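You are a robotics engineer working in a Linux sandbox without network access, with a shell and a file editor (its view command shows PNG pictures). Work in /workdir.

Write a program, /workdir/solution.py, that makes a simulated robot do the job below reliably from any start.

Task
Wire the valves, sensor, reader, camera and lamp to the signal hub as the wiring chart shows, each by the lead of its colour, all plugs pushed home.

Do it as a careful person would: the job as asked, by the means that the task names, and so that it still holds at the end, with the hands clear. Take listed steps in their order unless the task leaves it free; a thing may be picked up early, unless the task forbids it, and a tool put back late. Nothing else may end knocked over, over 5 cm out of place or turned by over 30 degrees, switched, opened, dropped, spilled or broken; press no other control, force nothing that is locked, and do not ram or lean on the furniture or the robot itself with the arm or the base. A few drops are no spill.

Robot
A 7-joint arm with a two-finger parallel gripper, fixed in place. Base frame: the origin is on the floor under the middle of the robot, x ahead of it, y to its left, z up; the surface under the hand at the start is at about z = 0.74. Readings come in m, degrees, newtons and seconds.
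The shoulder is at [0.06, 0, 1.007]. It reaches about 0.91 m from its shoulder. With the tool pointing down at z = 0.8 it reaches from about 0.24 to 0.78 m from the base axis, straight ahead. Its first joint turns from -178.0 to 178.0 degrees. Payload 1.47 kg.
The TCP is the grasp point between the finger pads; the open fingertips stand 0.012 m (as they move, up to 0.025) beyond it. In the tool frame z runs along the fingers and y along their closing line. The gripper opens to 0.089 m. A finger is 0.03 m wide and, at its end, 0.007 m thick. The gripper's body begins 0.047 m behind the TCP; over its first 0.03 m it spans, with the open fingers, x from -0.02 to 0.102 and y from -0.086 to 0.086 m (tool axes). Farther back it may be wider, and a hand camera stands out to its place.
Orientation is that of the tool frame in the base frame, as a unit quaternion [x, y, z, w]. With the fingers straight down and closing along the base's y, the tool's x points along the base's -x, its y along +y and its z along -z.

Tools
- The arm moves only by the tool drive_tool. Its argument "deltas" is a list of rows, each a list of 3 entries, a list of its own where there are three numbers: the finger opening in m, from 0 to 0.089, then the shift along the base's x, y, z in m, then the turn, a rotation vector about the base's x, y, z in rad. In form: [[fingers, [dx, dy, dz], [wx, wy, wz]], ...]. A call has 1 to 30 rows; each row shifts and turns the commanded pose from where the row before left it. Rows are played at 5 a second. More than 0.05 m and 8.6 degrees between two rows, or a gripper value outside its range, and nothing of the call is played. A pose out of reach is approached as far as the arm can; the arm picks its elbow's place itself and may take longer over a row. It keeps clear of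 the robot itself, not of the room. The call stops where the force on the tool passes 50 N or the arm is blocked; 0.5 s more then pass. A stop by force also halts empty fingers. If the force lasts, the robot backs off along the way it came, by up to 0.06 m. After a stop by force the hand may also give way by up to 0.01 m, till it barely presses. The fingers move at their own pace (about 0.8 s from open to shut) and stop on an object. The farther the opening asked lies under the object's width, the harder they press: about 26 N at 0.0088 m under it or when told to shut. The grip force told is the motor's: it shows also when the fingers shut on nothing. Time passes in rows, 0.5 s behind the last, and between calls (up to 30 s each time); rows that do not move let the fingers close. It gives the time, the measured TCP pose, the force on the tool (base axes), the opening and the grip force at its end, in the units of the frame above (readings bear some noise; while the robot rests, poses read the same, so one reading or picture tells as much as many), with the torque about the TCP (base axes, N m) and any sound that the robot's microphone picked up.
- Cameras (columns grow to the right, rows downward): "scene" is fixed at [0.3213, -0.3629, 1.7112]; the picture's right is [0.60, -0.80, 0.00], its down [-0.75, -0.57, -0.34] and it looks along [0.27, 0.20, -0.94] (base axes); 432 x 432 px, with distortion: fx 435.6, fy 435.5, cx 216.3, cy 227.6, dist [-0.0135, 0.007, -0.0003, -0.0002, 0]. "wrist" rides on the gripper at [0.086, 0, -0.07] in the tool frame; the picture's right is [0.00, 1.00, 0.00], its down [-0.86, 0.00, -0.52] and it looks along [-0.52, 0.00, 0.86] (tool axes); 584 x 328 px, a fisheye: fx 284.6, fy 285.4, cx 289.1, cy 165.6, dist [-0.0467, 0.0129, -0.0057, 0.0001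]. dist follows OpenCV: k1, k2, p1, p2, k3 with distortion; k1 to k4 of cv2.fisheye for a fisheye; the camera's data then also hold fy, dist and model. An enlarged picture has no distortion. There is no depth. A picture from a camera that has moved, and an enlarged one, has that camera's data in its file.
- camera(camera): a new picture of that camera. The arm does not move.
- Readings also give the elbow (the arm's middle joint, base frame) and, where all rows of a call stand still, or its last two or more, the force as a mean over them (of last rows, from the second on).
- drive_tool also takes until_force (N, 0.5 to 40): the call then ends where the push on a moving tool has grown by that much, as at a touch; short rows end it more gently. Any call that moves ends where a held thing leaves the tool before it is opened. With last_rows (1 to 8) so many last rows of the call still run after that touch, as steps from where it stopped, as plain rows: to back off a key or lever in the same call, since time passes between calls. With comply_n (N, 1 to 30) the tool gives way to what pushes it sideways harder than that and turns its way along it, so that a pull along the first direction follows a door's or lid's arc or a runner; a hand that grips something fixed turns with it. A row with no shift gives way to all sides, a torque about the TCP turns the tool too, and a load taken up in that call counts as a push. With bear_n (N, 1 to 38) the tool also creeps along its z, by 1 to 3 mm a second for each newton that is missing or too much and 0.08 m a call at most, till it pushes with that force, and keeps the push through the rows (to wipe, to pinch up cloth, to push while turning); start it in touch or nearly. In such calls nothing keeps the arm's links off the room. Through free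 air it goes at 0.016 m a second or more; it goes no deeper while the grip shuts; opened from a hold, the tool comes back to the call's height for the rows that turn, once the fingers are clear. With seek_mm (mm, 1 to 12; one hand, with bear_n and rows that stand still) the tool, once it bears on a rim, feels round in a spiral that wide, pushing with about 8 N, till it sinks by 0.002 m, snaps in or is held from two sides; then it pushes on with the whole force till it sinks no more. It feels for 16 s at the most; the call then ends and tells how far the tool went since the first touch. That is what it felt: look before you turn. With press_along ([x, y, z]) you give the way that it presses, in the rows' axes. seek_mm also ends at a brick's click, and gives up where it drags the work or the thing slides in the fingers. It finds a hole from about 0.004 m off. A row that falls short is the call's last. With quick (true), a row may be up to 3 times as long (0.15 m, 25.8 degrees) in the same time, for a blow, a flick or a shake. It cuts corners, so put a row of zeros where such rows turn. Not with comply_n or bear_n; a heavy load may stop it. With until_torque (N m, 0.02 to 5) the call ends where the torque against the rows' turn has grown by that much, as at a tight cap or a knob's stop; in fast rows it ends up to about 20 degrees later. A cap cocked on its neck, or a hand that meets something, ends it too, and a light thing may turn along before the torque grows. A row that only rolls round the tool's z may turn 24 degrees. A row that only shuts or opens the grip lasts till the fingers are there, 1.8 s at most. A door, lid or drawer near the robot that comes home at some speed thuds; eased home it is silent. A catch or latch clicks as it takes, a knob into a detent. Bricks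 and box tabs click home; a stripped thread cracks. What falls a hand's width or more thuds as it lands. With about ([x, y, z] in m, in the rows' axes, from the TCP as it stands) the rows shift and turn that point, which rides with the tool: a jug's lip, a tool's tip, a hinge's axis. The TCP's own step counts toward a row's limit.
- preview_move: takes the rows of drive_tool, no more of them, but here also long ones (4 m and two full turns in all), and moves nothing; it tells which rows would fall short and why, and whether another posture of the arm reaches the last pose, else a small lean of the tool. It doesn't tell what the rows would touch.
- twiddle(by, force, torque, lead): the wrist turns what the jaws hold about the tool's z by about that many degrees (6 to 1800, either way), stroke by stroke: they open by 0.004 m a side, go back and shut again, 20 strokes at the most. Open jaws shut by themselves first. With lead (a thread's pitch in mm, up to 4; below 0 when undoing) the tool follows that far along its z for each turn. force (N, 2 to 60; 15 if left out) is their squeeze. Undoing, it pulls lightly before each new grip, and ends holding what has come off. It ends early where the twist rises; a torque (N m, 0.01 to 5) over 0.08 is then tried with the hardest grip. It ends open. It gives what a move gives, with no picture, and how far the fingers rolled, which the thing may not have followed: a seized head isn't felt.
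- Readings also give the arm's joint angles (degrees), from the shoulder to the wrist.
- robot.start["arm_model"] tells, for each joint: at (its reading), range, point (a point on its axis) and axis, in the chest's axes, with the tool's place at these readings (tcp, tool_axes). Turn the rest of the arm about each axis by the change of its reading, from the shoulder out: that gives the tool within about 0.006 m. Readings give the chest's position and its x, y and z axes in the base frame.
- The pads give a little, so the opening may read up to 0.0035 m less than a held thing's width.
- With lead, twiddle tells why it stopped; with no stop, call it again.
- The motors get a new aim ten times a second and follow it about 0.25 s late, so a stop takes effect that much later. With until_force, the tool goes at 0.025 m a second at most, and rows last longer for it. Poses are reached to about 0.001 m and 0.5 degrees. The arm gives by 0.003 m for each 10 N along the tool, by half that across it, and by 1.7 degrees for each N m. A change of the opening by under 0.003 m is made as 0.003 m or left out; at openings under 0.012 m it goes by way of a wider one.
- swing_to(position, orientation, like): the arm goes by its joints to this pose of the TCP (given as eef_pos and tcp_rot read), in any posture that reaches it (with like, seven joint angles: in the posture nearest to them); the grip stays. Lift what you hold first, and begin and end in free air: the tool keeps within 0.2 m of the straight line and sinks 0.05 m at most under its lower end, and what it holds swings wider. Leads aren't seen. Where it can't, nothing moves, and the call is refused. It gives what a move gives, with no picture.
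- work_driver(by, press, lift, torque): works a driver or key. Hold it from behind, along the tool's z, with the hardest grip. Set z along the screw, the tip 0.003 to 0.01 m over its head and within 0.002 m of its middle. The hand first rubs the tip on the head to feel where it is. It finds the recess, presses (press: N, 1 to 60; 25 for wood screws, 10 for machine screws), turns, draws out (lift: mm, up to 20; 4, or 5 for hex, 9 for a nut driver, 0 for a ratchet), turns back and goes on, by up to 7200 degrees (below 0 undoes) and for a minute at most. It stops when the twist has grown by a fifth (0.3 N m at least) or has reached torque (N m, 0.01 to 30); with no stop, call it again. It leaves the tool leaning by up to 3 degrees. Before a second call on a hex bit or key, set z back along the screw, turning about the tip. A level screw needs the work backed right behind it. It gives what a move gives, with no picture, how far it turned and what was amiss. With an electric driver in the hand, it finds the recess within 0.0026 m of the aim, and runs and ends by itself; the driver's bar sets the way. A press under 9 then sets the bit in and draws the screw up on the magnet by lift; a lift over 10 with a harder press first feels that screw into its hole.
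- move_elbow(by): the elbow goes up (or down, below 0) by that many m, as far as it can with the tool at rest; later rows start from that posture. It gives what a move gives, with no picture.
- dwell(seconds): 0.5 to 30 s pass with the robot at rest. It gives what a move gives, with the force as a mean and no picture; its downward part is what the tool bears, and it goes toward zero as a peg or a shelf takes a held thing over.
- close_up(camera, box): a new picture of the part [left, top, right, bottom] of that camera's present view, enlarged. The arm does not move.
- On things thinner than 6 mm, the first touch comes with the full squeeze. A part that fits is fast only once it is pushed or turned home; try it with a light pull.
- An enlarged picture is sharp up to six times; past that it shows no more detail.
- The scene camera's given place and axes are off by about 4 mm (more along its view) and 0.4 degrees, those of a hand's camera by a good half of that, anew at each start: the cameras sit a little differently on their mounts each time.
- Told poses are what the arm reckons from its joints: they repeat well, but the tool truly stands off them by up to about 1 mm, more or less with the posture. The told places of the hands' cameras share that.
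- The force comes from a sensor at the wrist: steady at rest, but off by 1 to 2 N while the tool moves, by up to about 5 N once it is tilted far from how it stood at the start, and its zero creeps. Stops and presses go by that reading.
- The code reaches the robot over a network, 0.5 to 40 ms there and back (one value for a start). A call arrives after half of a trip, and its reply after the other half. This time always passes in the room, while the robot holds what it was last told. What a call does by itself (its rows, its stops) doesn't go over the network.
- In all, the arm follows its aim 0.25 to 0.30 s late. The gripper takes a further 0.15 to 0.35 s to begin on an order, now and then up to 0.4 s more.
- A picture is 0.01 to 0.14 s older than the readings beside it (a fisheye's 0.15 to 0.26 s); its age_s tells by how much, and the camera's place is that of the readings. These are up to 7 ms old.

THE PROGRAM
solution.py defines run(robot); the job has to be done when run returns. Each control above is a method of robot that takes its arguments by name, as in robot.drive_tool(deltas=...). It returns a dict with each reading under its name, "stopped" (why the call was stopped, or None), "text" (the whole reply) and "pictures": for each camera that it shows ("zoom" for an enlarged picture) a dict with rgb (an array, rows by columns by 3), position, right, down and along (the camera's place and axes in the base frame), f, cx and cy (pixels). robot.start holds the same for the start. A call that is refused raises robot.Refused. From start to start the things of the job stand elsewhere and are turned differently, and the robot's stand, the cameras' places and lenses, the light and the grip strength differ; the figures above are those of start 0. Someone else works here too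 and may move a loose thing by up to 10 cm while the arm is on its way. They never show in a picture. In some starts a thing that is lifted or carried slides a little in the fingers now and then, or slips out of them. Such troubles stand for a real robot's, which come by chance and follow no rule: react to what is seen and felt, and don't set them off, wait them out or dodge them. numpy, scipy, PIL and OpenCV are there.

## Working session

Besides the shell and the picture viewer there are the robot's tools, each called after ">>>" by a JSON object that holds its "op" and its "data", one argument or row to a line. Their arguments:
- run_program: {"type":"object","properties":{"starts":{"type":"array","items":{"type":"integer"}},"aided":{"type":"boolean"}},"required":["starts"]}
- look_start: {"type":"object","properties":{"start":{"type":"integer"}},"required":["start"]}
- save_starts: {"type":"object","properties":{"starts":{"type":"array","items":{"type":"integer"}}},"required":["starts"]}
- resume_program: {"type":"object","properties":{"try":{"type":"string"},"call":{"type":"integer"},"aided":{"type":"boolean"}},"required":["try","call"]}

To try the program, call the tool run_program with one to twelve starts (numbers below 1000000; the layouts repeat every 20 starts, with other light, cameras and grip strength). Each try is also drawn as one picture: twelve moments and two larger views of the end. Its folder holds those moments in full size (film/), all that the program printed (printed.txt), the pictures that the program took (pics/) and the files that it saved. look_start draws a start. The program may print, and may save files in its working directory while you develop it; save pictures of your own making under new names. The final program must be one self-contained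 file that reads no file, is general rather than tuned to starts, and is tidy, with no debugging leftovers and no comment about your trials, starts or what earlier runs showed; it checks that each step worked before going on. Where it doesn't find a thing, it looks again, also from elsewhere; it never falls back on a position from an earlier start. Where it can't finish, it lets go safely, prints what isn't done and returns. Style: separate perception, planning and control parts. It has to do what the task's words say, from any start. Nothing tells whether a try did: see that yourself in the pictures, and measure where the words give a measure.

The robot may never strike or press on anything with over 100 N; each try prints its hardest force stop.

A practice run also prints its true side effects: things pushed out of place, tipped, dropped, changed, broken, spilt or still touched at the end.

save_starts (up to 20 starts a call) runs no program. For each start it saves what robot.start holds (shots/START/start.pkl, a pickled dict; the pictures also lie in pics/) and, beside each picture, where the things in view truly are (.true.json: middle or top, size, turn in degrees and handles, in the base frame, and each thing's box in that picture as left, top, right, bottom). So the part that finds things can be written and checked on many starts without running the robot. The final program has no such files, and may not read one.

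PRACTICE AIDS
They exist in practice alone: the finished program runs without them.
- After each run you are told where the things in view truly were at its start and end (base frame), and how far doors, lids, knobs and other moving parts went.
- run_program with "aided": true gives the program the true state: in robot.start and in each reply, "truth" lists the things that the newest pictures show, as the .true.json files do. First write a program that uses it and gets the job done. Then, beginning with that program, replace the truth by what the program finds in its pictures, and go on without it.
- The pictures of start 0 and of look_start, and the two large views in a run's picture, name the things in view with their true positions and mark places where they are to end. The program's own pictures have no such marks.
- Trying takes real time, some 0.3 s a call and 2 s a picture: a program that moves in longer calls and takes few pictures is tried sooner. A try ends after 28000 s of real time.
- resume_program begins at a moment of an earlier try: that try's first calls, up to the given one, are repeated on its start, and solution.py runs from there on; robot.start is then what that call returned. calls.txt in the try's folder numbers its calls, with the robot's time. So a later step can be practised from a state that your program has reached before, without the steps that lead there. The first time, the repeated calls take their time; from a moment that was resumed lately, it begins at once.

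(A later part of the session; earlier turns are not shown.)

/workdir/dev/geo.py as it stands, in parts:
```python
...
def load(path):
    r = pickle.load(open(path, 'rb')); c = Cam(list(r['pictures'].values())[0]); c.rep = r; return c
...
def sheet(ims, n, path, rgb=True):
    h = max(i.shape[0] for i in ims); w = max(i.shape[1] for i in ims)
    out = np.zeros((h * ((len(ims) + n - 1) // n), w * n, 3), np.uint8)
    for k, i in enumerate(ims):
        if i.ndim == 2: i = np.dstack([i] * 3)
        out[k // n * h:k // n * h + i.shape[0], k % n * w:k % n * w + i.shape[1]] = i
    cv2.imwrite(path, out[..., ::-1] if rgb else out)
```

```bash
cd /workdir; cat dev/base.py dev/geo.py dev/kin.py dev/fitplug.py dev/t1.py; cat solution.py | tail -60
```

```text
import numpy as np, time, pickle, cv2
from scipy.spatial.transform import Rotation as Rot
DOWN = np.diag([-1.0, 1.0, -1.0])
def orient(yaw=0.0, lean=0.0, roll=0.0):
    return Rot.from_euler('ZXY', [yaw, roll, -lean], degrees=True).as_matrix() @ DOWN
class A:
    def __init__(s, robot):
        s.r = robot; s.last = robot.start
        s.p = np.array(robot.start['eef_pos']); s.R = Rot.from_quat(robot.start['tcp_rot']).as_matrix(); s.g = 0.089
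        s.n = 0
    def go(s, p=None, R=None, g=None, step=0.04, turn=7, hold=0, **kw):
        p = s.p if p is None else np.array(p, float); R = s.R if R is None else R
        if g is not None: s.g = g
        d = p - s.p; w = Rot.from_matrix(R @ s.R.T).as_rotvec()
        n = int(max(1, np.ceil(np.linalg.norm(d) / step), np.ceil(np.degrees(np.linalg.norm(w)) / turn)))
        rows = [[s.g, list(d / n), list(w / n)]] * n + [[s.g, [0, 0, 0], [0, 0, 0]]] * hold
        for i in range(0, len(rows), 30):
            t = time.time()
            s.last = s.r.drive_tool(deltas=rows[i:i + 30], **kw)
            print('GO', np.round(p, 4), round(time.time() - t, 2), s.last['text'].split('elbow')[0].replace('\n', ' | '), [l for l in s.last['text'].split('elbow')[1].split('\n')[1:] if not l.startswith(('chest','joints allow'))], s.last['stopped'])
        s.p, s.R = p, R
        if s.last['stopped'] or 'out of reach' in s.last['text']:
            s.p = np.array(s.last['eef_pos']); s.R = Rot.from_quat(s.last['tcp_rot']).as_matrix()
        return s.last
    def keep(s, rep, name):
        pickle.dump({k: ({c: dict(p) for c, p in v.items()} if k == 'pictures' else v) for k, v in rep.items()}, open(name + '.pkl', 'wb'))
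    def shot(s, name, cam='wrist'):
        t = time.time(); r = s.r.camera(camera=cam); print('CAM', name, round(time.time() - t, 2), r['text'].replace('\n', ' | ')); s.keep(r, name); return r
    def zoom(s, name, box, cam='wrist'):
        t = time.time(); r = s.r.close_up(camera=cam, box=box); print('ZOOM', name, round(time.time() - t, 2), r['text'].replace('\n', ' | ')); s.keep(r, name); return r
CAM_AT = np.array([0.086, 0, -0.07]); CAM_ALONG = np.array([-0.5174, 0, 0.8557])
def aim(target, dist, R):
    return np.array(target) - R @ CAM_ALONG * dist - R @ CAM_AT
def swing(a, p, R, like=None):
    kw = {} if like is None else {'like': like}
    r = a.r.swing_to(position=list(map(float, p)), orientation=list(Rot.from_matrix(R).as_quat()), **kw)
    print('SWING', r['text'].replace('\n', ' | ')); a.p = np.array(p, float); a.R = R; a.last = r
    return r
def pix(pic, P):
    q = np.array([pic['right'], pic['down'], pic['along']]) @ (np.array(P) - pic['position'])
    if pic.get('model') == 'fisheye':
        r = np.hypot(q[0], q[1]) + 1e-9; t = np.arctan2(r, q[2]); return q[:2] / r * t * (1 - 0.0467 * t * t) * pic['f'] + [pic['cx'], pic['cy']]
    return q[:2] / q[2] * pic['f'] + [pic['cx'], pic['cy']]

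def box(c, h):
    x = int(np.clip(c[0], h, 584 - h)); y = int(np.clip(c[1], h, 328 - h)); return [x - h, y - h, x + h, y + h]
import numpy as np, cv2, pickle, json, glob
from scipy.spatial.transform import Rotation as Rot
np.set_printoptions(precision=4, suppress=True, linewidth=180)
class Cam:
    def __init__(s, p):
        s.rgb = p.get('rgb'); s.pos = np.array(p['position'], float)
        R = np.array([p['right'], p['down'], p['along']], float).T
        u, _, v = np.linalg.svd(R); s.R = u @ v
        s.f = np.array([p['f'], p.get('fy', p['f'])]); s.c = np.array([p['cx'], p['cy']])
        s.model = p.get('model'); s.dist = np.array(p.get('dist', []), float)
    def project(s, P):
        q = (np.asarray(P, float) - s.pos) @ s.R
        if s.model == 'fisheye':
            r = np.hypot(q[..., 0], q[..., 1]) + 1e-12; t = np.arctan2(r, q[..., 2]); k = s.dist
            d = t * (1 + k[0] * t**2 + k[1] * t**4 + k[2] * t**6 + k[3] * t**8)
            return q[..., :2] * (d / r)[..., None] * s.f + s.c
        x = q[..., :2] / q[..., 2:]
        if s.model == 'radial':
            r2 = (x**2).sum(-1, keepdims=True); x = x * (1 + s.dist[0] * r2 + s.dist[1] * r2**2)
        return x * s.f + s.c
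    def ray(s, uv):
        x = (np.asarray(uv, float) - s.c) / s.f
        if s.model == 'fisheye':
            d = np.linalg.norm(x, axis=-1) + 1e-12; t = d.copy(); k = s.dist
            for _ in range(10): t = d / (1 + k[0] * t**2 + k[1] * t**4 + k[2] * t**6 + k[3] * t**8)
            q = np.concatenate([x * (np.sin(t) / d)[..., None], np.cos(t)[..., None]], -1)
        else:
            q = np.concatenate([x, np.ones(x.shape[:-1] + (1,))], -1); q /= np.linalg.norm(q, axis=-1, keepdims=True)
        return q @ s.R.T
def load(path):
    r = pickle.load(open(path, 'rb')); c = Cam(list(r['pictures'].values())[0]); c.rep = r; return c
def loadpng(path):
    p = json.load(open(path[:-4] + '.json')); p['rgb'] = cv2.imread(path)[..., ::-1]; return Cam(p)
def tri(cams, uvs):
    A = np.zeros((3, 3)); b = np.zeros(3)
    for c, u in zip(cams, uvs):
        d = c.ray(u); M = np.eye(3) - np.outer(d, d); A += M; b += M @ c.pos
    return np.linalg.solve(A, b)
def warp(c, o, a, b, nx, ny):
    i, j = np.meshgrid(np.arange(nx), np.arange(ny))
    uv = c.project(np.asarray(o) + i[..., None] * np.asarray(a) + j[..., None] * np.asarray(b)).astype(np.float32)
    return cv2.remap(np.ascontiguousarray(c.rgb), uv[..., 0], uv[..., 1], cv2.INTER_CUBIC)
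def sheet(ims, n, path, rgb=True):
    h = max(i.shape[0] for i in ims); w = max(i.shape[1] for i in ims)
    out = np.zeros((h * ((len(ims) + n - 1) // n), w * n, 3), np.uint8)
    for k, i in enumerate(ims):
        if i.ndim == 2: i = np.dstack([i] * 3)
        out[k // n * h:k // n * h + i.shape[0], k % n * w:k % n * w + i.shape[1]] = i
    cv2.imwrite(path, out[..., ::-1] if rgb else out)
from geo import *
DOWN = np.diag([-1.0, 1.0, -1.0])
def orient(yaw=0.0, lean=0.0, roll=0.0):
    return Rot.from_euler('ZXY', [yaw, roll, -lean], degrees=True).as_matrix() @ DOWN
class Kin:
    def __init__(s, st):
        m = st['arm_model']; s.q0 = np.radians(m['at']); s.lim = np.radians(m['range'])
        C = np.array(st['chest axes']).T; o = np.array(st['chest position'])
        s.P = np.array(m['point']) @ C.T + o; s.A = np.array(m['axis']) @ C.T; s.A /= np.linalg.norm(s.A, axis=1)[:, None]
        s.p = np.array(st['eef_pos']); s.R = Rot.from_quat(st['tcp_rot']).as_matrix()
    def fk(s, q):
        R = np.eye(3); t = np.zeros(3); P = []; A = []
        for p, a, d in zip(s.P, s.A, q - s.q0):
            P.append(R @ p + t); A.append(R @ a)
            Ri = cv2.Rodrigues(a * d)[0]; t = t + R @ (p - Ri @ p); R = R @ Ri
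        p = R @ s.p + t; P = np.array(P); A = np.array(A)
        return p, R @ s.R, np.vstack([np.cross(A, p - P).T, A.T]), P
    def ik(s, p, R, q, fix=None):
        q = q.copy()
        for _ in range(80):
            pp, RR, J, P = s.fk(q); e = np.r_[p - pp, 0.3 * cv2.Rodrigues(R @ RR.T)[0].ravel()]; J[3:] *= 0.3
            if fix is not None: J[:, fix] = 0
            if np.linalg.norm(e) < 1e-4: break
            d = J.T @ np.linalg.solve(J @ J.T + 1e-4 * np.eye(6), e); q += d * min(1, 0.3 / abs(d).max())
        return q, np.linalg.norm(e), P[3]
if __name__ == '__main__':
    K = Kin(pickle.load(open('../shots/0/start.pkl', 'rb')))
    np.set_printoptions(precision=0)
    for lean in (12, 20, 28):
      for x, y, yaw in [(.68, -.47, 0), (.68, -.40, 0), (.68, -.1, 0), (.68, .3, 0), (.64, .0, 35), (.64, .1, 35), (.55, -.4, 35), (.6, -.1, -30), (.6, .15, -30)]:
        out = []
        for q0 in ([90, -45, -100, 120, -70, 50, -130], [100, -85, -85, 120, -90, 60, -130], [-90, -45, 100, 120, 70, 50, 130],[-100, -85, 85, 120, 90, 60, 130]):
            q, e, el = K.ik(np.array([x, y, .785]), orient(yaw, lean), np.radians(q0), fix=1)
            out.append(f'j7={np.degrees(q[6]):5.0f} j4={np.degrees(q[3]):4.0f} j6={np.degrees(q[5]):4.0f}' if e < 1e-3 else '         --          ')
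        print(lean, (x, y, yaw), ' | '.join(out))
from geo import *
from scipy.optimize import least_squares
from scipy import ndimage as ndi
D='../runs/003_start0/'
def sphere(n=7):
    a=np.linspace(0,np.pi/2,n); t,p=np.meshgrid(a,a)
    return np.unique(np.round(np.stack([np.cos(t)*np.cos(p),np.cos(t)*np.sin(p),np.sin(t)],-1).reshape(-1,3),9),axis=0)
S=sphere(); SG=np.array([[a,b,c] for a in(-1,1) for b in(-1,1) for c in(-1,1)])
ang=np.linspace(0,2*np.pi,48,endpoint=False); C=np.stack([0*ang,np.cos(ang),np.sin(ang)],1)
def parts(m):
    L,W,H,r,Lb,r0,r1=m
    body=((np.array([L,W,H])/2-r+r*S)[None]*SG[:,None]).reshape(-1,3)-[L/2,0,0]
    boot=np.vstack([C*r0-[L,0,0],C*r1-[L+Lb,0,0]])
    return [body,boot]
def world(X,q): return X@Rot.from_euler('z',q[2]).as_matrix().T+[q[0],q[1],q[3]]
def adj(c,e):
    import copy; d=copy.copy(c); d.pos=c.pos+c.R@e[:3]; d.R=c.R@Rot.from_rotvec(e[3:]).as_matrix(); return d
def samples(c,m,q):
    P=parts(m); U=[c.project(world(X,q)).astype(np.float32) for X in P]; H=[cv2.convexHull(u,returnPoints=False)[:,0] for u in U]
    out=[]
    for k in (0,1):
        h=H[k]; u=U[k][h]; v=np.roll(u,-1,0); l=np.linalg.norm(v-u,axis=1); cum=np.r_[0,np.cumsum(l)]
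        for s in np.arange(0,cum[-1],4):
            i=np.searchsorted(cum,s,'right')-1; t=(s-cum[i])/l[i]; p=u[i]*(1-t)+v[i]*t; d=(v[i]-u[i])/l[i]; n=np.array([d[1],-d[0]])
            if n@(p-u.mean(0))<0: n=-n
            if cv2.pointPolygonTest(U[1-k][H[1-k]],(float(p[0]),float(p[1])),True)>-5: continue
            a,b=h[i],h[(i+1)%len(h)]
            X=P[k][a]*(1-t)+P[k][b]*t
            e=c.project(world(np.array([[-m[0]-m[4],0,0],[-m[0]-m[4]-0.02,0,0]]),q)); ed=(e[1]-e[0])/np.linalg.norm(e[1]-e[0])
            rad=0.0024*c.f[0]/np.linalg.norm(world(X,q)-c.pos)
            if (p-e[0])@ed>-rad and abs((p-e[0])@[ed[1],-ed[0]])<rad: continue
            out.append((k,a,b,t,p,n))
    return out
def edges(c,sm,rng):
    im=cv2.GaussianBlur(c.rgb.astype(np.float32),(0,0),0.8)
    p=np.array([s[4] for s in sm]); n=np.array([s[5] for s in sm]); t=np.arange(-rng,rng+.01,0.5)
    uv=(p[:,None]+n[:,None]*t[None,:,None]).astype(np.float32)
    pr=cv2.remap(im,uv[...,0],uv[...,1],cv2.INTER_CUBIC)
    g=np.linalg.norm(np.gradient(np.sqrt(np.maximum(pr,0)),axis=1),axis=2)
    i=np.clip(g.argmax(1),1,len(t)-2); r=np.arange(len(p)); a,b,cc=g[r,i-1],g[r,i],g[r,i+1]
    off=t[i]+0.5*np.clip(0.5*(a-cc)/(a-2*b+cc-1e-9),-1,1)
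    return p+n*off[:,None],b
names=['yel','bla','pur','blu']
cams={(n,k):load(D+f'{n}{k}.pkl') for n in names for k in range(4)}
M={n:np.array([.032,.015 if n in('yel','blu') else .019,.015,.002,.012,.005,.003]) for n in names}
Q={}
for n,(x,y,yaw,tl) in dict(yel=(.643,-.067,-3,.057),bla=(.616,-.159,8,.052),pur=(.592,-.237,-6,.056),blu=(.66,.116,8,.052)).items():
    yaw=np.radians(yaw); d=.044-tl/2-.004; Q[n]=np.array([x+d*np.cos(yaw),y+d*np.sin(yaw),yaw,.7475])
E={k:np.zeros(6) for k in cams}; G=np.zeros(6)
def pack(): return np.r_[G,*[M[n] for n in names],*[Q[n] for n in names],*[E[k] for k in cams]]
def unpack(x):
    return x[:6],{n:x[6+7*i:13+7*i] for i,n in enumerate(names)},{n:x[34+4*i:38+4*i] for i,n in enumerate(names)},{k:x[50+6*i:56+6*i] for i,k in enumerate(cams)}
for it,rng in enumerate([45,35,25,15,10,6,4,3,3]):
    obs={}
    for k,c in cams.items():
        cc=adj(c,G+E[k]); sm=samples(cc,M[k[0]],Q[k[0]]); e,w=edges(cc,sm,rng)
        obs[k]=(np.array([s[0] for s in sm]),np.array([s[1] for s in sm]),np.array([s[2] for s in sm]),np.array([s[3] for s in sm]),np.array([s[5] for s in sm]),e)
    M0=dict(M)
    def res(x):
        G,M,Q,E=unpack(x); r=[]
        for k,c in cams.items():
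            P=parts(M[k[0]]); A=np.vstack(P); pk,a,b,t,n,e=obs[k]; o=pk*len(P[0])
            X=A[a+o]*(1-t[:,None])+A[b+o]*t[:,None]
            r.append(((adj(c,G+E[k]).project(world(X,Q[k[0]]))-e)*n).sum(1)/max(1,rng/6))
            r.append(E[k]/np.r_[[.0004]*3,[.0007]*3])
        r.append(G/np.r_[[.002]*3,[.004]*3]*0.5)
        for n in names: r.append((M[n]-M0[n])/(.00003 if it<2 else .001)); r.append([(Q[n][3]-.7475)/.0003])
        return np.concatenate(r)
    s=least_squares(res,pack(),loss='soft_l1',f_scale=0.6,x_scale=0.001,max_nfev=8); G,M,Q,E=unpack(s.x)
    print(rng,np.median(abs(s.fun)),G*1000,flush=True)
for n in names: print(n,M[n]*1000,Q[n],np.degrees(Q[n][2]))
for k in cams: print(k,E[k]*1000)
ims=[]
for k,c in cams.items():
    cc=adj(c,G+E[k]); im=c.rgb.copy()
    for s in samples(cc,M[k[0]],Q[k[0]]): im[int(round(s[4][1]))%584,int(round(s[4][0]))%584]=(255,0,0)
    ims.append(im)
sheet([ims[i] for i in (1,2,5,6)],2,'a.png')
pickle.dump((G,M,Q,E),open('plugfit.pkl','wb'))
# rectified tips
ims=[]
for n in names:
  for k in (0,3):
    c=adj(cams[n,k],G+E[n,k]); q=Q[n]; ex=np.array([np.cos(q[2]),np.sin(q[2]),0]); ey=np.array([-ex[1],ex[0],0]); o=np.array([q[0],q[1],q[3]]); s=.00006
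    if k==0: im=warp(c,o-.003*ex+.009*ey,ex*s,-ey*s,350,300)
    else: im=warp(c,o-.003*ex+[0,0,.009]+ey*(.006 if n in('bla','pur') else 0),ex*s,np.array([0,0,-s]),350,300)
    for t in range(0,18,2): cv2.line(im,(int((t+3)/.06),0),(int((t+3)/.06),299 if t==0 else 20),(255,0,0))
    for t in range(-8,9,2): cv2.line(im,(330 if t else 0,int((t+9)/.06)),(349,int((t+9)/.06)),(255,0,0))
    ims.append(im)
sheet(ims,4,'b.png')
import sys,time,pickle,glob
src=''.join(open(f).read() for f in sorted(glob.glob('/workdir/src/[0-3]*.py'))); exec(src)
np.set_printoptions(precision=3, suppress=True, linewidth=180)
def V(p): return View(list(pickle.load(open(p,'rb'))['pictures'].values())[0])
D='/workdir/runs/005_start0/'
for n in [D+'c1w.pkl',D+'c1.pkl',D+'c2w.pkl','/workdir/runs/002_start0/mid.pkl','/workdir/runs/002_start0/top.pkl']:
    t=time.time(); h=find_hub(V(n)); print(n,None if h is None else (h[:3,3],yaw_of(h)),time.time()-t)
face=find_hub(V(D+'c1.pkl'))
views=[V(D+f'c{k}.pkl') for k in range(6)]
t=time.time(); m,face,pl,kinds=calibrate(views,face,(2.5-np.arange(6))*.04); print(m*1e3,face[:3,3],yaw_of(face),pl,[PLUG_KINDS.index(k) for k in kinds],time.time()-t)
for n in ('e0','e1'):
    v=V(D+n+'.pkl'); v.pose=v.told@nudge(m); print([((invert(face)@p)[:3,3]*1e3,s*1e3) for p,s in scan_face(v,face)])
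print(white_balance(views[3],face))
    def __init__(s, robot):
        s.r = robot; s.last = robot.start
        s.p = np.array(robot.start['eef_pos']); s.R = Rot.from_quat(robot.start['tcp_rot']).as_matrix(); s.g = 0.089
        s.n = 0
    def go(s, p=None, R=None, g=None, step=0.04, turn=7, hold=0, **kw):
        p = s.p if p is None else np.array(p, float); R = s.R if R is None else R
        if g is not None: s.g = g
        d = p - s.p; w = Rot.from_matrix(R @ s.R.T).as_rotvec()
        n = int(max(1, np.ceil(np.linalg.norm(d) / step), np.ceil(np.degrees(np.linalg.norm(w)) / turn)))
        rows = [[s.g, list(d / n), list(w / n)]] * n + [[s.g, [0, 0, 0], [0, 0, 0]]] * hold
        for i in range(0, len(rows), 30):
            t = time.time()
            s.last = s.r.drive_tool(deltas=rows[i:i + 30], **kw)
            print('GO', np.round(p, 4), round(time.time() - t, 2), s.last['text'].split('elbow')[0].replace('\n', ' | '), [l for l in s.last['text'].split('elbow')[1].split('\n')[1:] if not l.startswith(('chest','joints allow'))], s.last['stopped'])
        s.p, s.R = p, R
        if s.last['stopped'] or 'out of reach' in s.last['text']:
            s.p = np.array(s.last['eef_pos']); s.R = Rot.from_quat(s.last['tcp_rot']).as_matrix()
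        return s.last
    def keep(s, rep, name):
        pickle.dump({k: ({c: dict(p) for c, p in v.items()} if k == 'pictures' else v) for k, v in rep.items()}, open(name + '.pkl', 'wb'))
    def shot(s, name, cam='wrist'):
        t = time.time(); r = s.r.camera(camera=cam); print('CAM', name, round(time.time() - t, 2), r['text'].replace('\n', ' | ')); s.keep(r, name); return r
    def zoom(s, name, box, cam='wrist'):
        t = time.time(); r = s.r.close_up(camera=cam, box=box); print('ZOOM', name, round(time.time() - t, 2), r['text'].replace('\n', ' | ')); s.keep(r, name); return r
CAM_AT = np.array([0.086, 0, -0.07]); CAM_ALONG = np.array([-0.5174, 0, 0.8557])
def aim(target, dist, R):
    return np.array(target) - R @ CAM_ALONG * dist - R @ CAM_AT
def swing(a, p, R, like=None):
    kw = {} if like is None else {'like': like}
    r = a.r.swing_to(position=list(map(float, p)), orientation=list(Rot.from_matrix(R).as_quat()), **kw)
    print('SWING', r['text'].replace('\n', ' | ')); a.p = np.array(p, float); a.R = R; a.last = r
    return r
def pix(pic, P):
    q = np.array([pic['right'], pic['down'], pic['along']]) @ (np.array(P) - pic['position'])
    if pic.get('model') == 'fisheye':
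        r = np.hypot(q[0], q[1]) + 1e-9; t = np.arctan2(r, q[2]); return q[:2] / r * t * (1 - 0.0467 * t * t) * pic['f'] + [pic['cx'], pic['cy']]
    return q[:2] / q[2] * pic['f'] + [pic['cx'], pic['cy']]

def box(c, h):
    x = int(np.clip(c[0], h, 584 - h)); y = int(np.clip(c[1], h, 328 - h)); return [x - h, y - h, x + h, y + h]
def run(robot):
    r = robot.dwell(seconds=0.5)
    robot.start.update(r)
    a = A(robot); a.g = 0.0; a.p = np.array([0.654, -0.1162, 0.7955]); a.R = R = orient(0, 20)
    print([t for t in a.shot('w0')['truth'] if t['name'] == 'black plug'])
    off = np.array([0.026 + 0.009, 0.0, -0.0235])
    S = np.array([0.7093, -0.1127, 0.780])
    p = S - off
    Z = [0.0, [0, 0, 0], [0, 0, 0]]
    def call(**kw):
        t = time.time(); r = robot.drive_tool(**kw); print('CALL', round(time.time() - t, 1), r['text'].replace('\n', ' | ')); a.p = np.array(r['eef_pos']); return r
    for dy, dz, kw in [(0, 0, dict(bear_n=22, seek_mm=3)), (2.5, 1.5, dict(bear_n=22, seek_mm=4)), (1.0, -1.0, dict(bear_n=22))]:
        a.go(p + [-0.002, dy / 1000, dz / 1000], R, hold=2)
        print([t for t in a.shot('w1')['truth'] if t['name'] == 'black plug'])
        call(deltas=[Z] * (2 if 'seek_mm' in kw else 10), press_along=[1, 0, 0], **kw)
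        print(robot.dwell(seconds=0.5)['text'].split('joint')[0].replace('\n', ' | '))
        call(deltas=[[0.0, [-0.002, 0, 0], [0, 0, 0]]])
        call(deltas=[[0.0, [-0.004, 0, 0], [0, 0, 0]]] * 5 + [Z])
        a.R = Rot.from_quat(robot.dwell(seconds=0.5)['tcp_rot']).as_matrix()
    a.zoom('held', [222, 175, 362, 315])
```

View /workdir/start0/pics/000_scene.png

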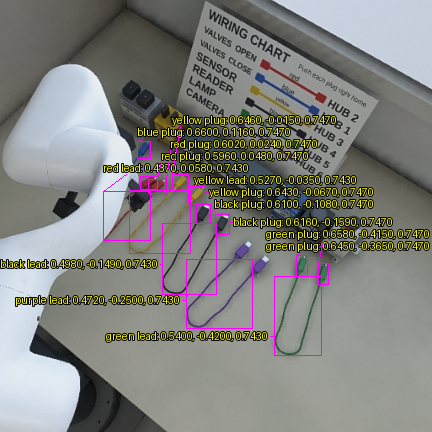

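View /workdir/start0/pics/000_wrist.png

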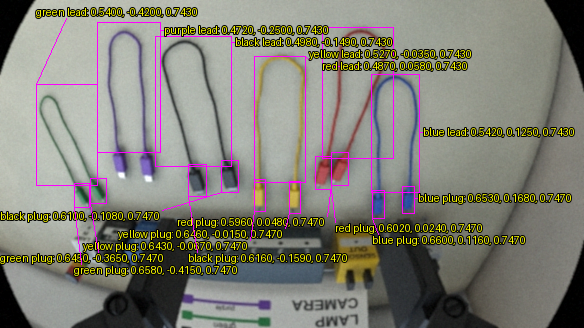

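```bash
cd /workdir; ls runs/002_start0 runs/003_start0 runs/005_start0 runs/005_start0/pics runs/008_start0; cat shots/0/pics/*scene*.true.json | head -c 3000; cat runs/005_start0/calls.txt | cut -c1-200 | head -60
```

```text
runs/002_start0:
calls.txt
film
film.png
mid.pkl
pics
printed.txt
scene.pkl
scenez.pkl
shut.pkl
solution.py
top.pkl
v0.pkl
v1.pkl
v2.pkl
v3.pkl
v4.pkl
v5.pkl
z0.pkl
z1.pkl
z2.pkl
z3.pkl
z4.pkl
z5.pkl
zw.pkl
zz.pkl

runs/003_start0:
bla0.pkl
bla0w.pkl
bla1.pkl
bla1w.pkl
bla2.pkl
bla2w.pkl
bla3.pkl
bla3w.pkl
blu0.pkl
blu0w.pkl
blu1.pkl
blu1w.pkl
blu2.pkl
blu2w.pkl
blu3.pkl
blu3w.pkl
calls.txt
film
film.png
pics
printed.txt
pur0.pkl
pur0w.pkl
pur1.pkl
pur1w.pkl
pur2.pkl
pur2w.pkl
pur3.pkl
pur3w.pkl
side0.pkl
side0_pose.pkl
side1.pkl
side1_pose.pkl
solution.py
yel0.pkl
yel0w.pkl
yel1.pkl
yel1w.pkl
yel2.pkl
yel2w.pkl
yel3.pkl
yel3w.pkl

runs/005_start0:
c0.pkl
c0w.pkl
c1.pkl
c1w.pkl
c2.pkl
c2w.pkl
c3.pkl
c3w.pkl
c4.pkl
c4w.pkl
c5.pkl
c5w.pkl
calls.txt
e0.pkl
e0w.pkl
e1.pkl
e1w.pkl
film
film.png
held0.pkl
held1.pkl
held1w.pkl
held2.pkl
held2w.pkl
hoverw.pkl
low.pkl
pics
printed.txt
scene.pkl
solution.py

runs/005_start0/pics:
000_scene.json
000_scene.png
000_wrist.json
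000_wrist.png
004_wrist.json
004_wrist.png
005_zoom.json
005_zoom.png
007_wrist.json
007_wrist.png
008_zoom.json
008_zoom.png
011_wrist.json
011_wrist.png
012_zoom.json
012_zoom.png
014_wrist.json
014_wrist.png
015_zoom.json
015_zoom.png
017_wrist.json
017_wrist.png
018_zoom.json
018_zoom.png
021_wrist.json
021_wrist.png
022_zoom.json
022_zoom.png
024_wrist.json
024_wrist.png
025_zoom.json
025_zoom.png
028_wrist.json
028_wrist.png
029_zoom.json
029_zoom.png
032_wrist.json
032_wrist.png
034_wrist.json
034_wrist.png
039_zoom.json
039_zoom.png
041_wrist.json
041_wrist.png
042_zoom.json
042_zoom.png
045_wrist.json
045_wrist.png
046_zoom.json
046_zoom.png
047_scene.json
047_scene.png

runs/008_start0:
calls.txt
film
film.png
held.pkl
pics
printed.txt
solution.py
w0.pkl
w1.pkl
{"time_s": 0.0, "things": [{"name": "red lead", "centre": [0.487, 0.058, 0.743], "corners": [[0.413, 0.048, 0.742], [0.579, 0.029, 0.747], [0.573, 0.055, 0.747], [0.42, 0.089, 0.742]], "top_z": 0.748, "box": [103, 191, 150, 240]}, {"name": "red plug", "centre": [0.596, 0.048, 0.747], "size": [0.015, 0.015, 0.052], "yaw": -107.0, "tilt": 90, "foot_top_z": [0.74, 0.755], "box": [140, 176, 157, 189]}, {"name": "red plug", "centre": [0.602, 0.024, 0.747], "size": [0.015, 0.015, 0.052], "yaw": -101.0, "tilt": 90, "foot_top_z": [0.74, 0.755], "box": [148, 179, 166, 193]}, {"name": "blue lead", "centre": [0.542, 0.125, 0.743], "corners": [[0.47, 0.131, 0.742], [0.475, 0.093, 0.742], [0.636, 0.113, 0.747], [0.629, 0.164, 0.747]], "top_z": 0.748}, {"name": "blue plug", "centre": [0.653, 0.168, 0.747], "size": [0.015, 0.015, 0.052], "yaw": -82.0, "tilt": 90, "foot_top_z": [0.74, 0.755]}, {"name": "blue plug", "centre": [0.66, 0.116, 0.747], "size": [0.015, 0.015, 0.052], "yaw": -82.0, "tilt": 90, "foot_top_z": [0.74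, 0.755], "box": [137, 141, 150, 158]}, {"name": "yellow lead", "centre": [0.527, -0.035, 0.743], "corners": [[0.451, -0.05, 0.742], [0.617, -0.066, 0.747], [0.619, -0.014, 0.747], [0.457, -0.011, 0.742]], "top_z": 0.748, "box": [129, 190, 190, 253]}, {"name": "yellow plug", "centre": [0.646, -0.015, 0.747], "size": [0.015, 0.015, 0.057], "yaw": -93.0, "tilt": 90, "foot_top_z": [0.74, 0.755], "box": [172, 174, 188, 190]}, {"name": "yellow plug", "centre": [0.643, -0.067, 0.747], "size": [0.015, 0.015, 0.057], "yaw": -93.0, "tilt": 90, "foot_top_z": [0.74, 0.755], "box": [188, 186, 205, 203]}, {"name": "black lead", "centre": [0.498, -0.149, 0.743], "corners": [[0.422, -0.14, 0.742], [0.43, -0.181, 0.742], [0.593, -0.162, 0.747], [0.586, -0.111, 0.747]], "top_z": 0.748, "box": [162, 223, 216, 294]}, {"name": "black plug", "centre": [0.61, -0.108, 0.747], "size": [0.019, 0.015, 0.052], "yaw": -82.0, "tilt": 90, "foot_top_z": [0.74, 0.755], "box": [196, 204, 210, 223]}, {"name": "black plug", "centre": [0.616, -0.159, 0.747], "size": [0.019, 0.015, 0.052], "yaw": -82.0, "tilt": 90, "foot_top_z": [0.74, 0.755], "box": [215, 214, 229, 234]}, {"name": "green lead", "centre": [0.54, -0.42, 0.743], "corners": [[0.463, -0.422, 0.742], [0.476, -0.461, 0.742], [0.635, -0.421, 0.747], [0.621, -0.371, 0.747]], "top_z": 0.748, "box": [274, 276, 321, 355]}, {"name": "green plug", "centre": [0.645, -0.365, 0.747], "size": [0.015, 0.015, 0.052], "yaw": -75.0, "tilt": 90, "foot_top_z": [0.74, 0.755], "box": [296, 255, 307, 276]}, {"name": "green plug", "centre": [0.658, -0.415, 0.747], "size": [0.015, 0.015, 0.052], "yaw": -75.0, "tilt": 90, "foot_top_z": [0.74, 0.755], "box": [318, 263, 328, 284]}, {"name": "purple lead", "centre": [0.472, -0.25, 0.743], "corners": [[0.396, -0.261, 0.742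], [0.56, -0.286, 0.747], [0.566, -0.234, 0.747], [0.405, -0.221, 0.742]], "top_z": 0.748, "box": [186, 259, 252, 328]}]}1 6.2 s swing_to
2 8.3 s drive_tool
3 8.3 s camera
4 8.3 s close_up
5 10.3 s drive_tool
6 10.3 s camera
7 10.4 s close_up
8 12.3 s drive_tool
9 12.3 s camera
10 12.4 s close_up
11 14.3 s drive_tool
12 14.3 s camera
13 14.4 s close_up
14 16.5 s drive_tool
15 16.6 s camera
16 16.6 s close_up
17 19.8 s drive_tool
18 19.8 s camera
19 19.8 s close_up
20 21.9 s drive_tool
21 22.0 s camera
22 22.0 s close_up
23 25.6 s drive_tool
24 25.6 s camera
25 25.6 s close_up
26 27.3 s drive_tool
27 29.1 s drive_tool
28 29.1 s camera
29 30.2 s drive_tool
30 30.2 s camera
31 32.4 s drive_tool
32 33.5 s drive_tool
33 35.3 s drive_tool
34 35.3 s close_up
35 36.6 s drive_tool
36 36.6 s camera
37 36.7 s close_up
38 38.2 s drive_tool
39 38.3 s camera
40 38.3 s close_up
41 38.3 s camera
```

```bash
cd /workdir/dev; python -c "
from geo import *
D='../runs/005_start0/'
ims=[load(D+n+'.pkl').rgb for n in ['c1w','c2w','hoverw','low','held1w','held2w']]
sheet(ims,2,'a.png')
ims=[load(D+n+'.pkl').rgb for n in ['held0','held1','held2']]+[load('../runs/008_start0/held.pkl').rgb]
sheet(ims,2,'b.png')
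"
```

```text
(no output)
```

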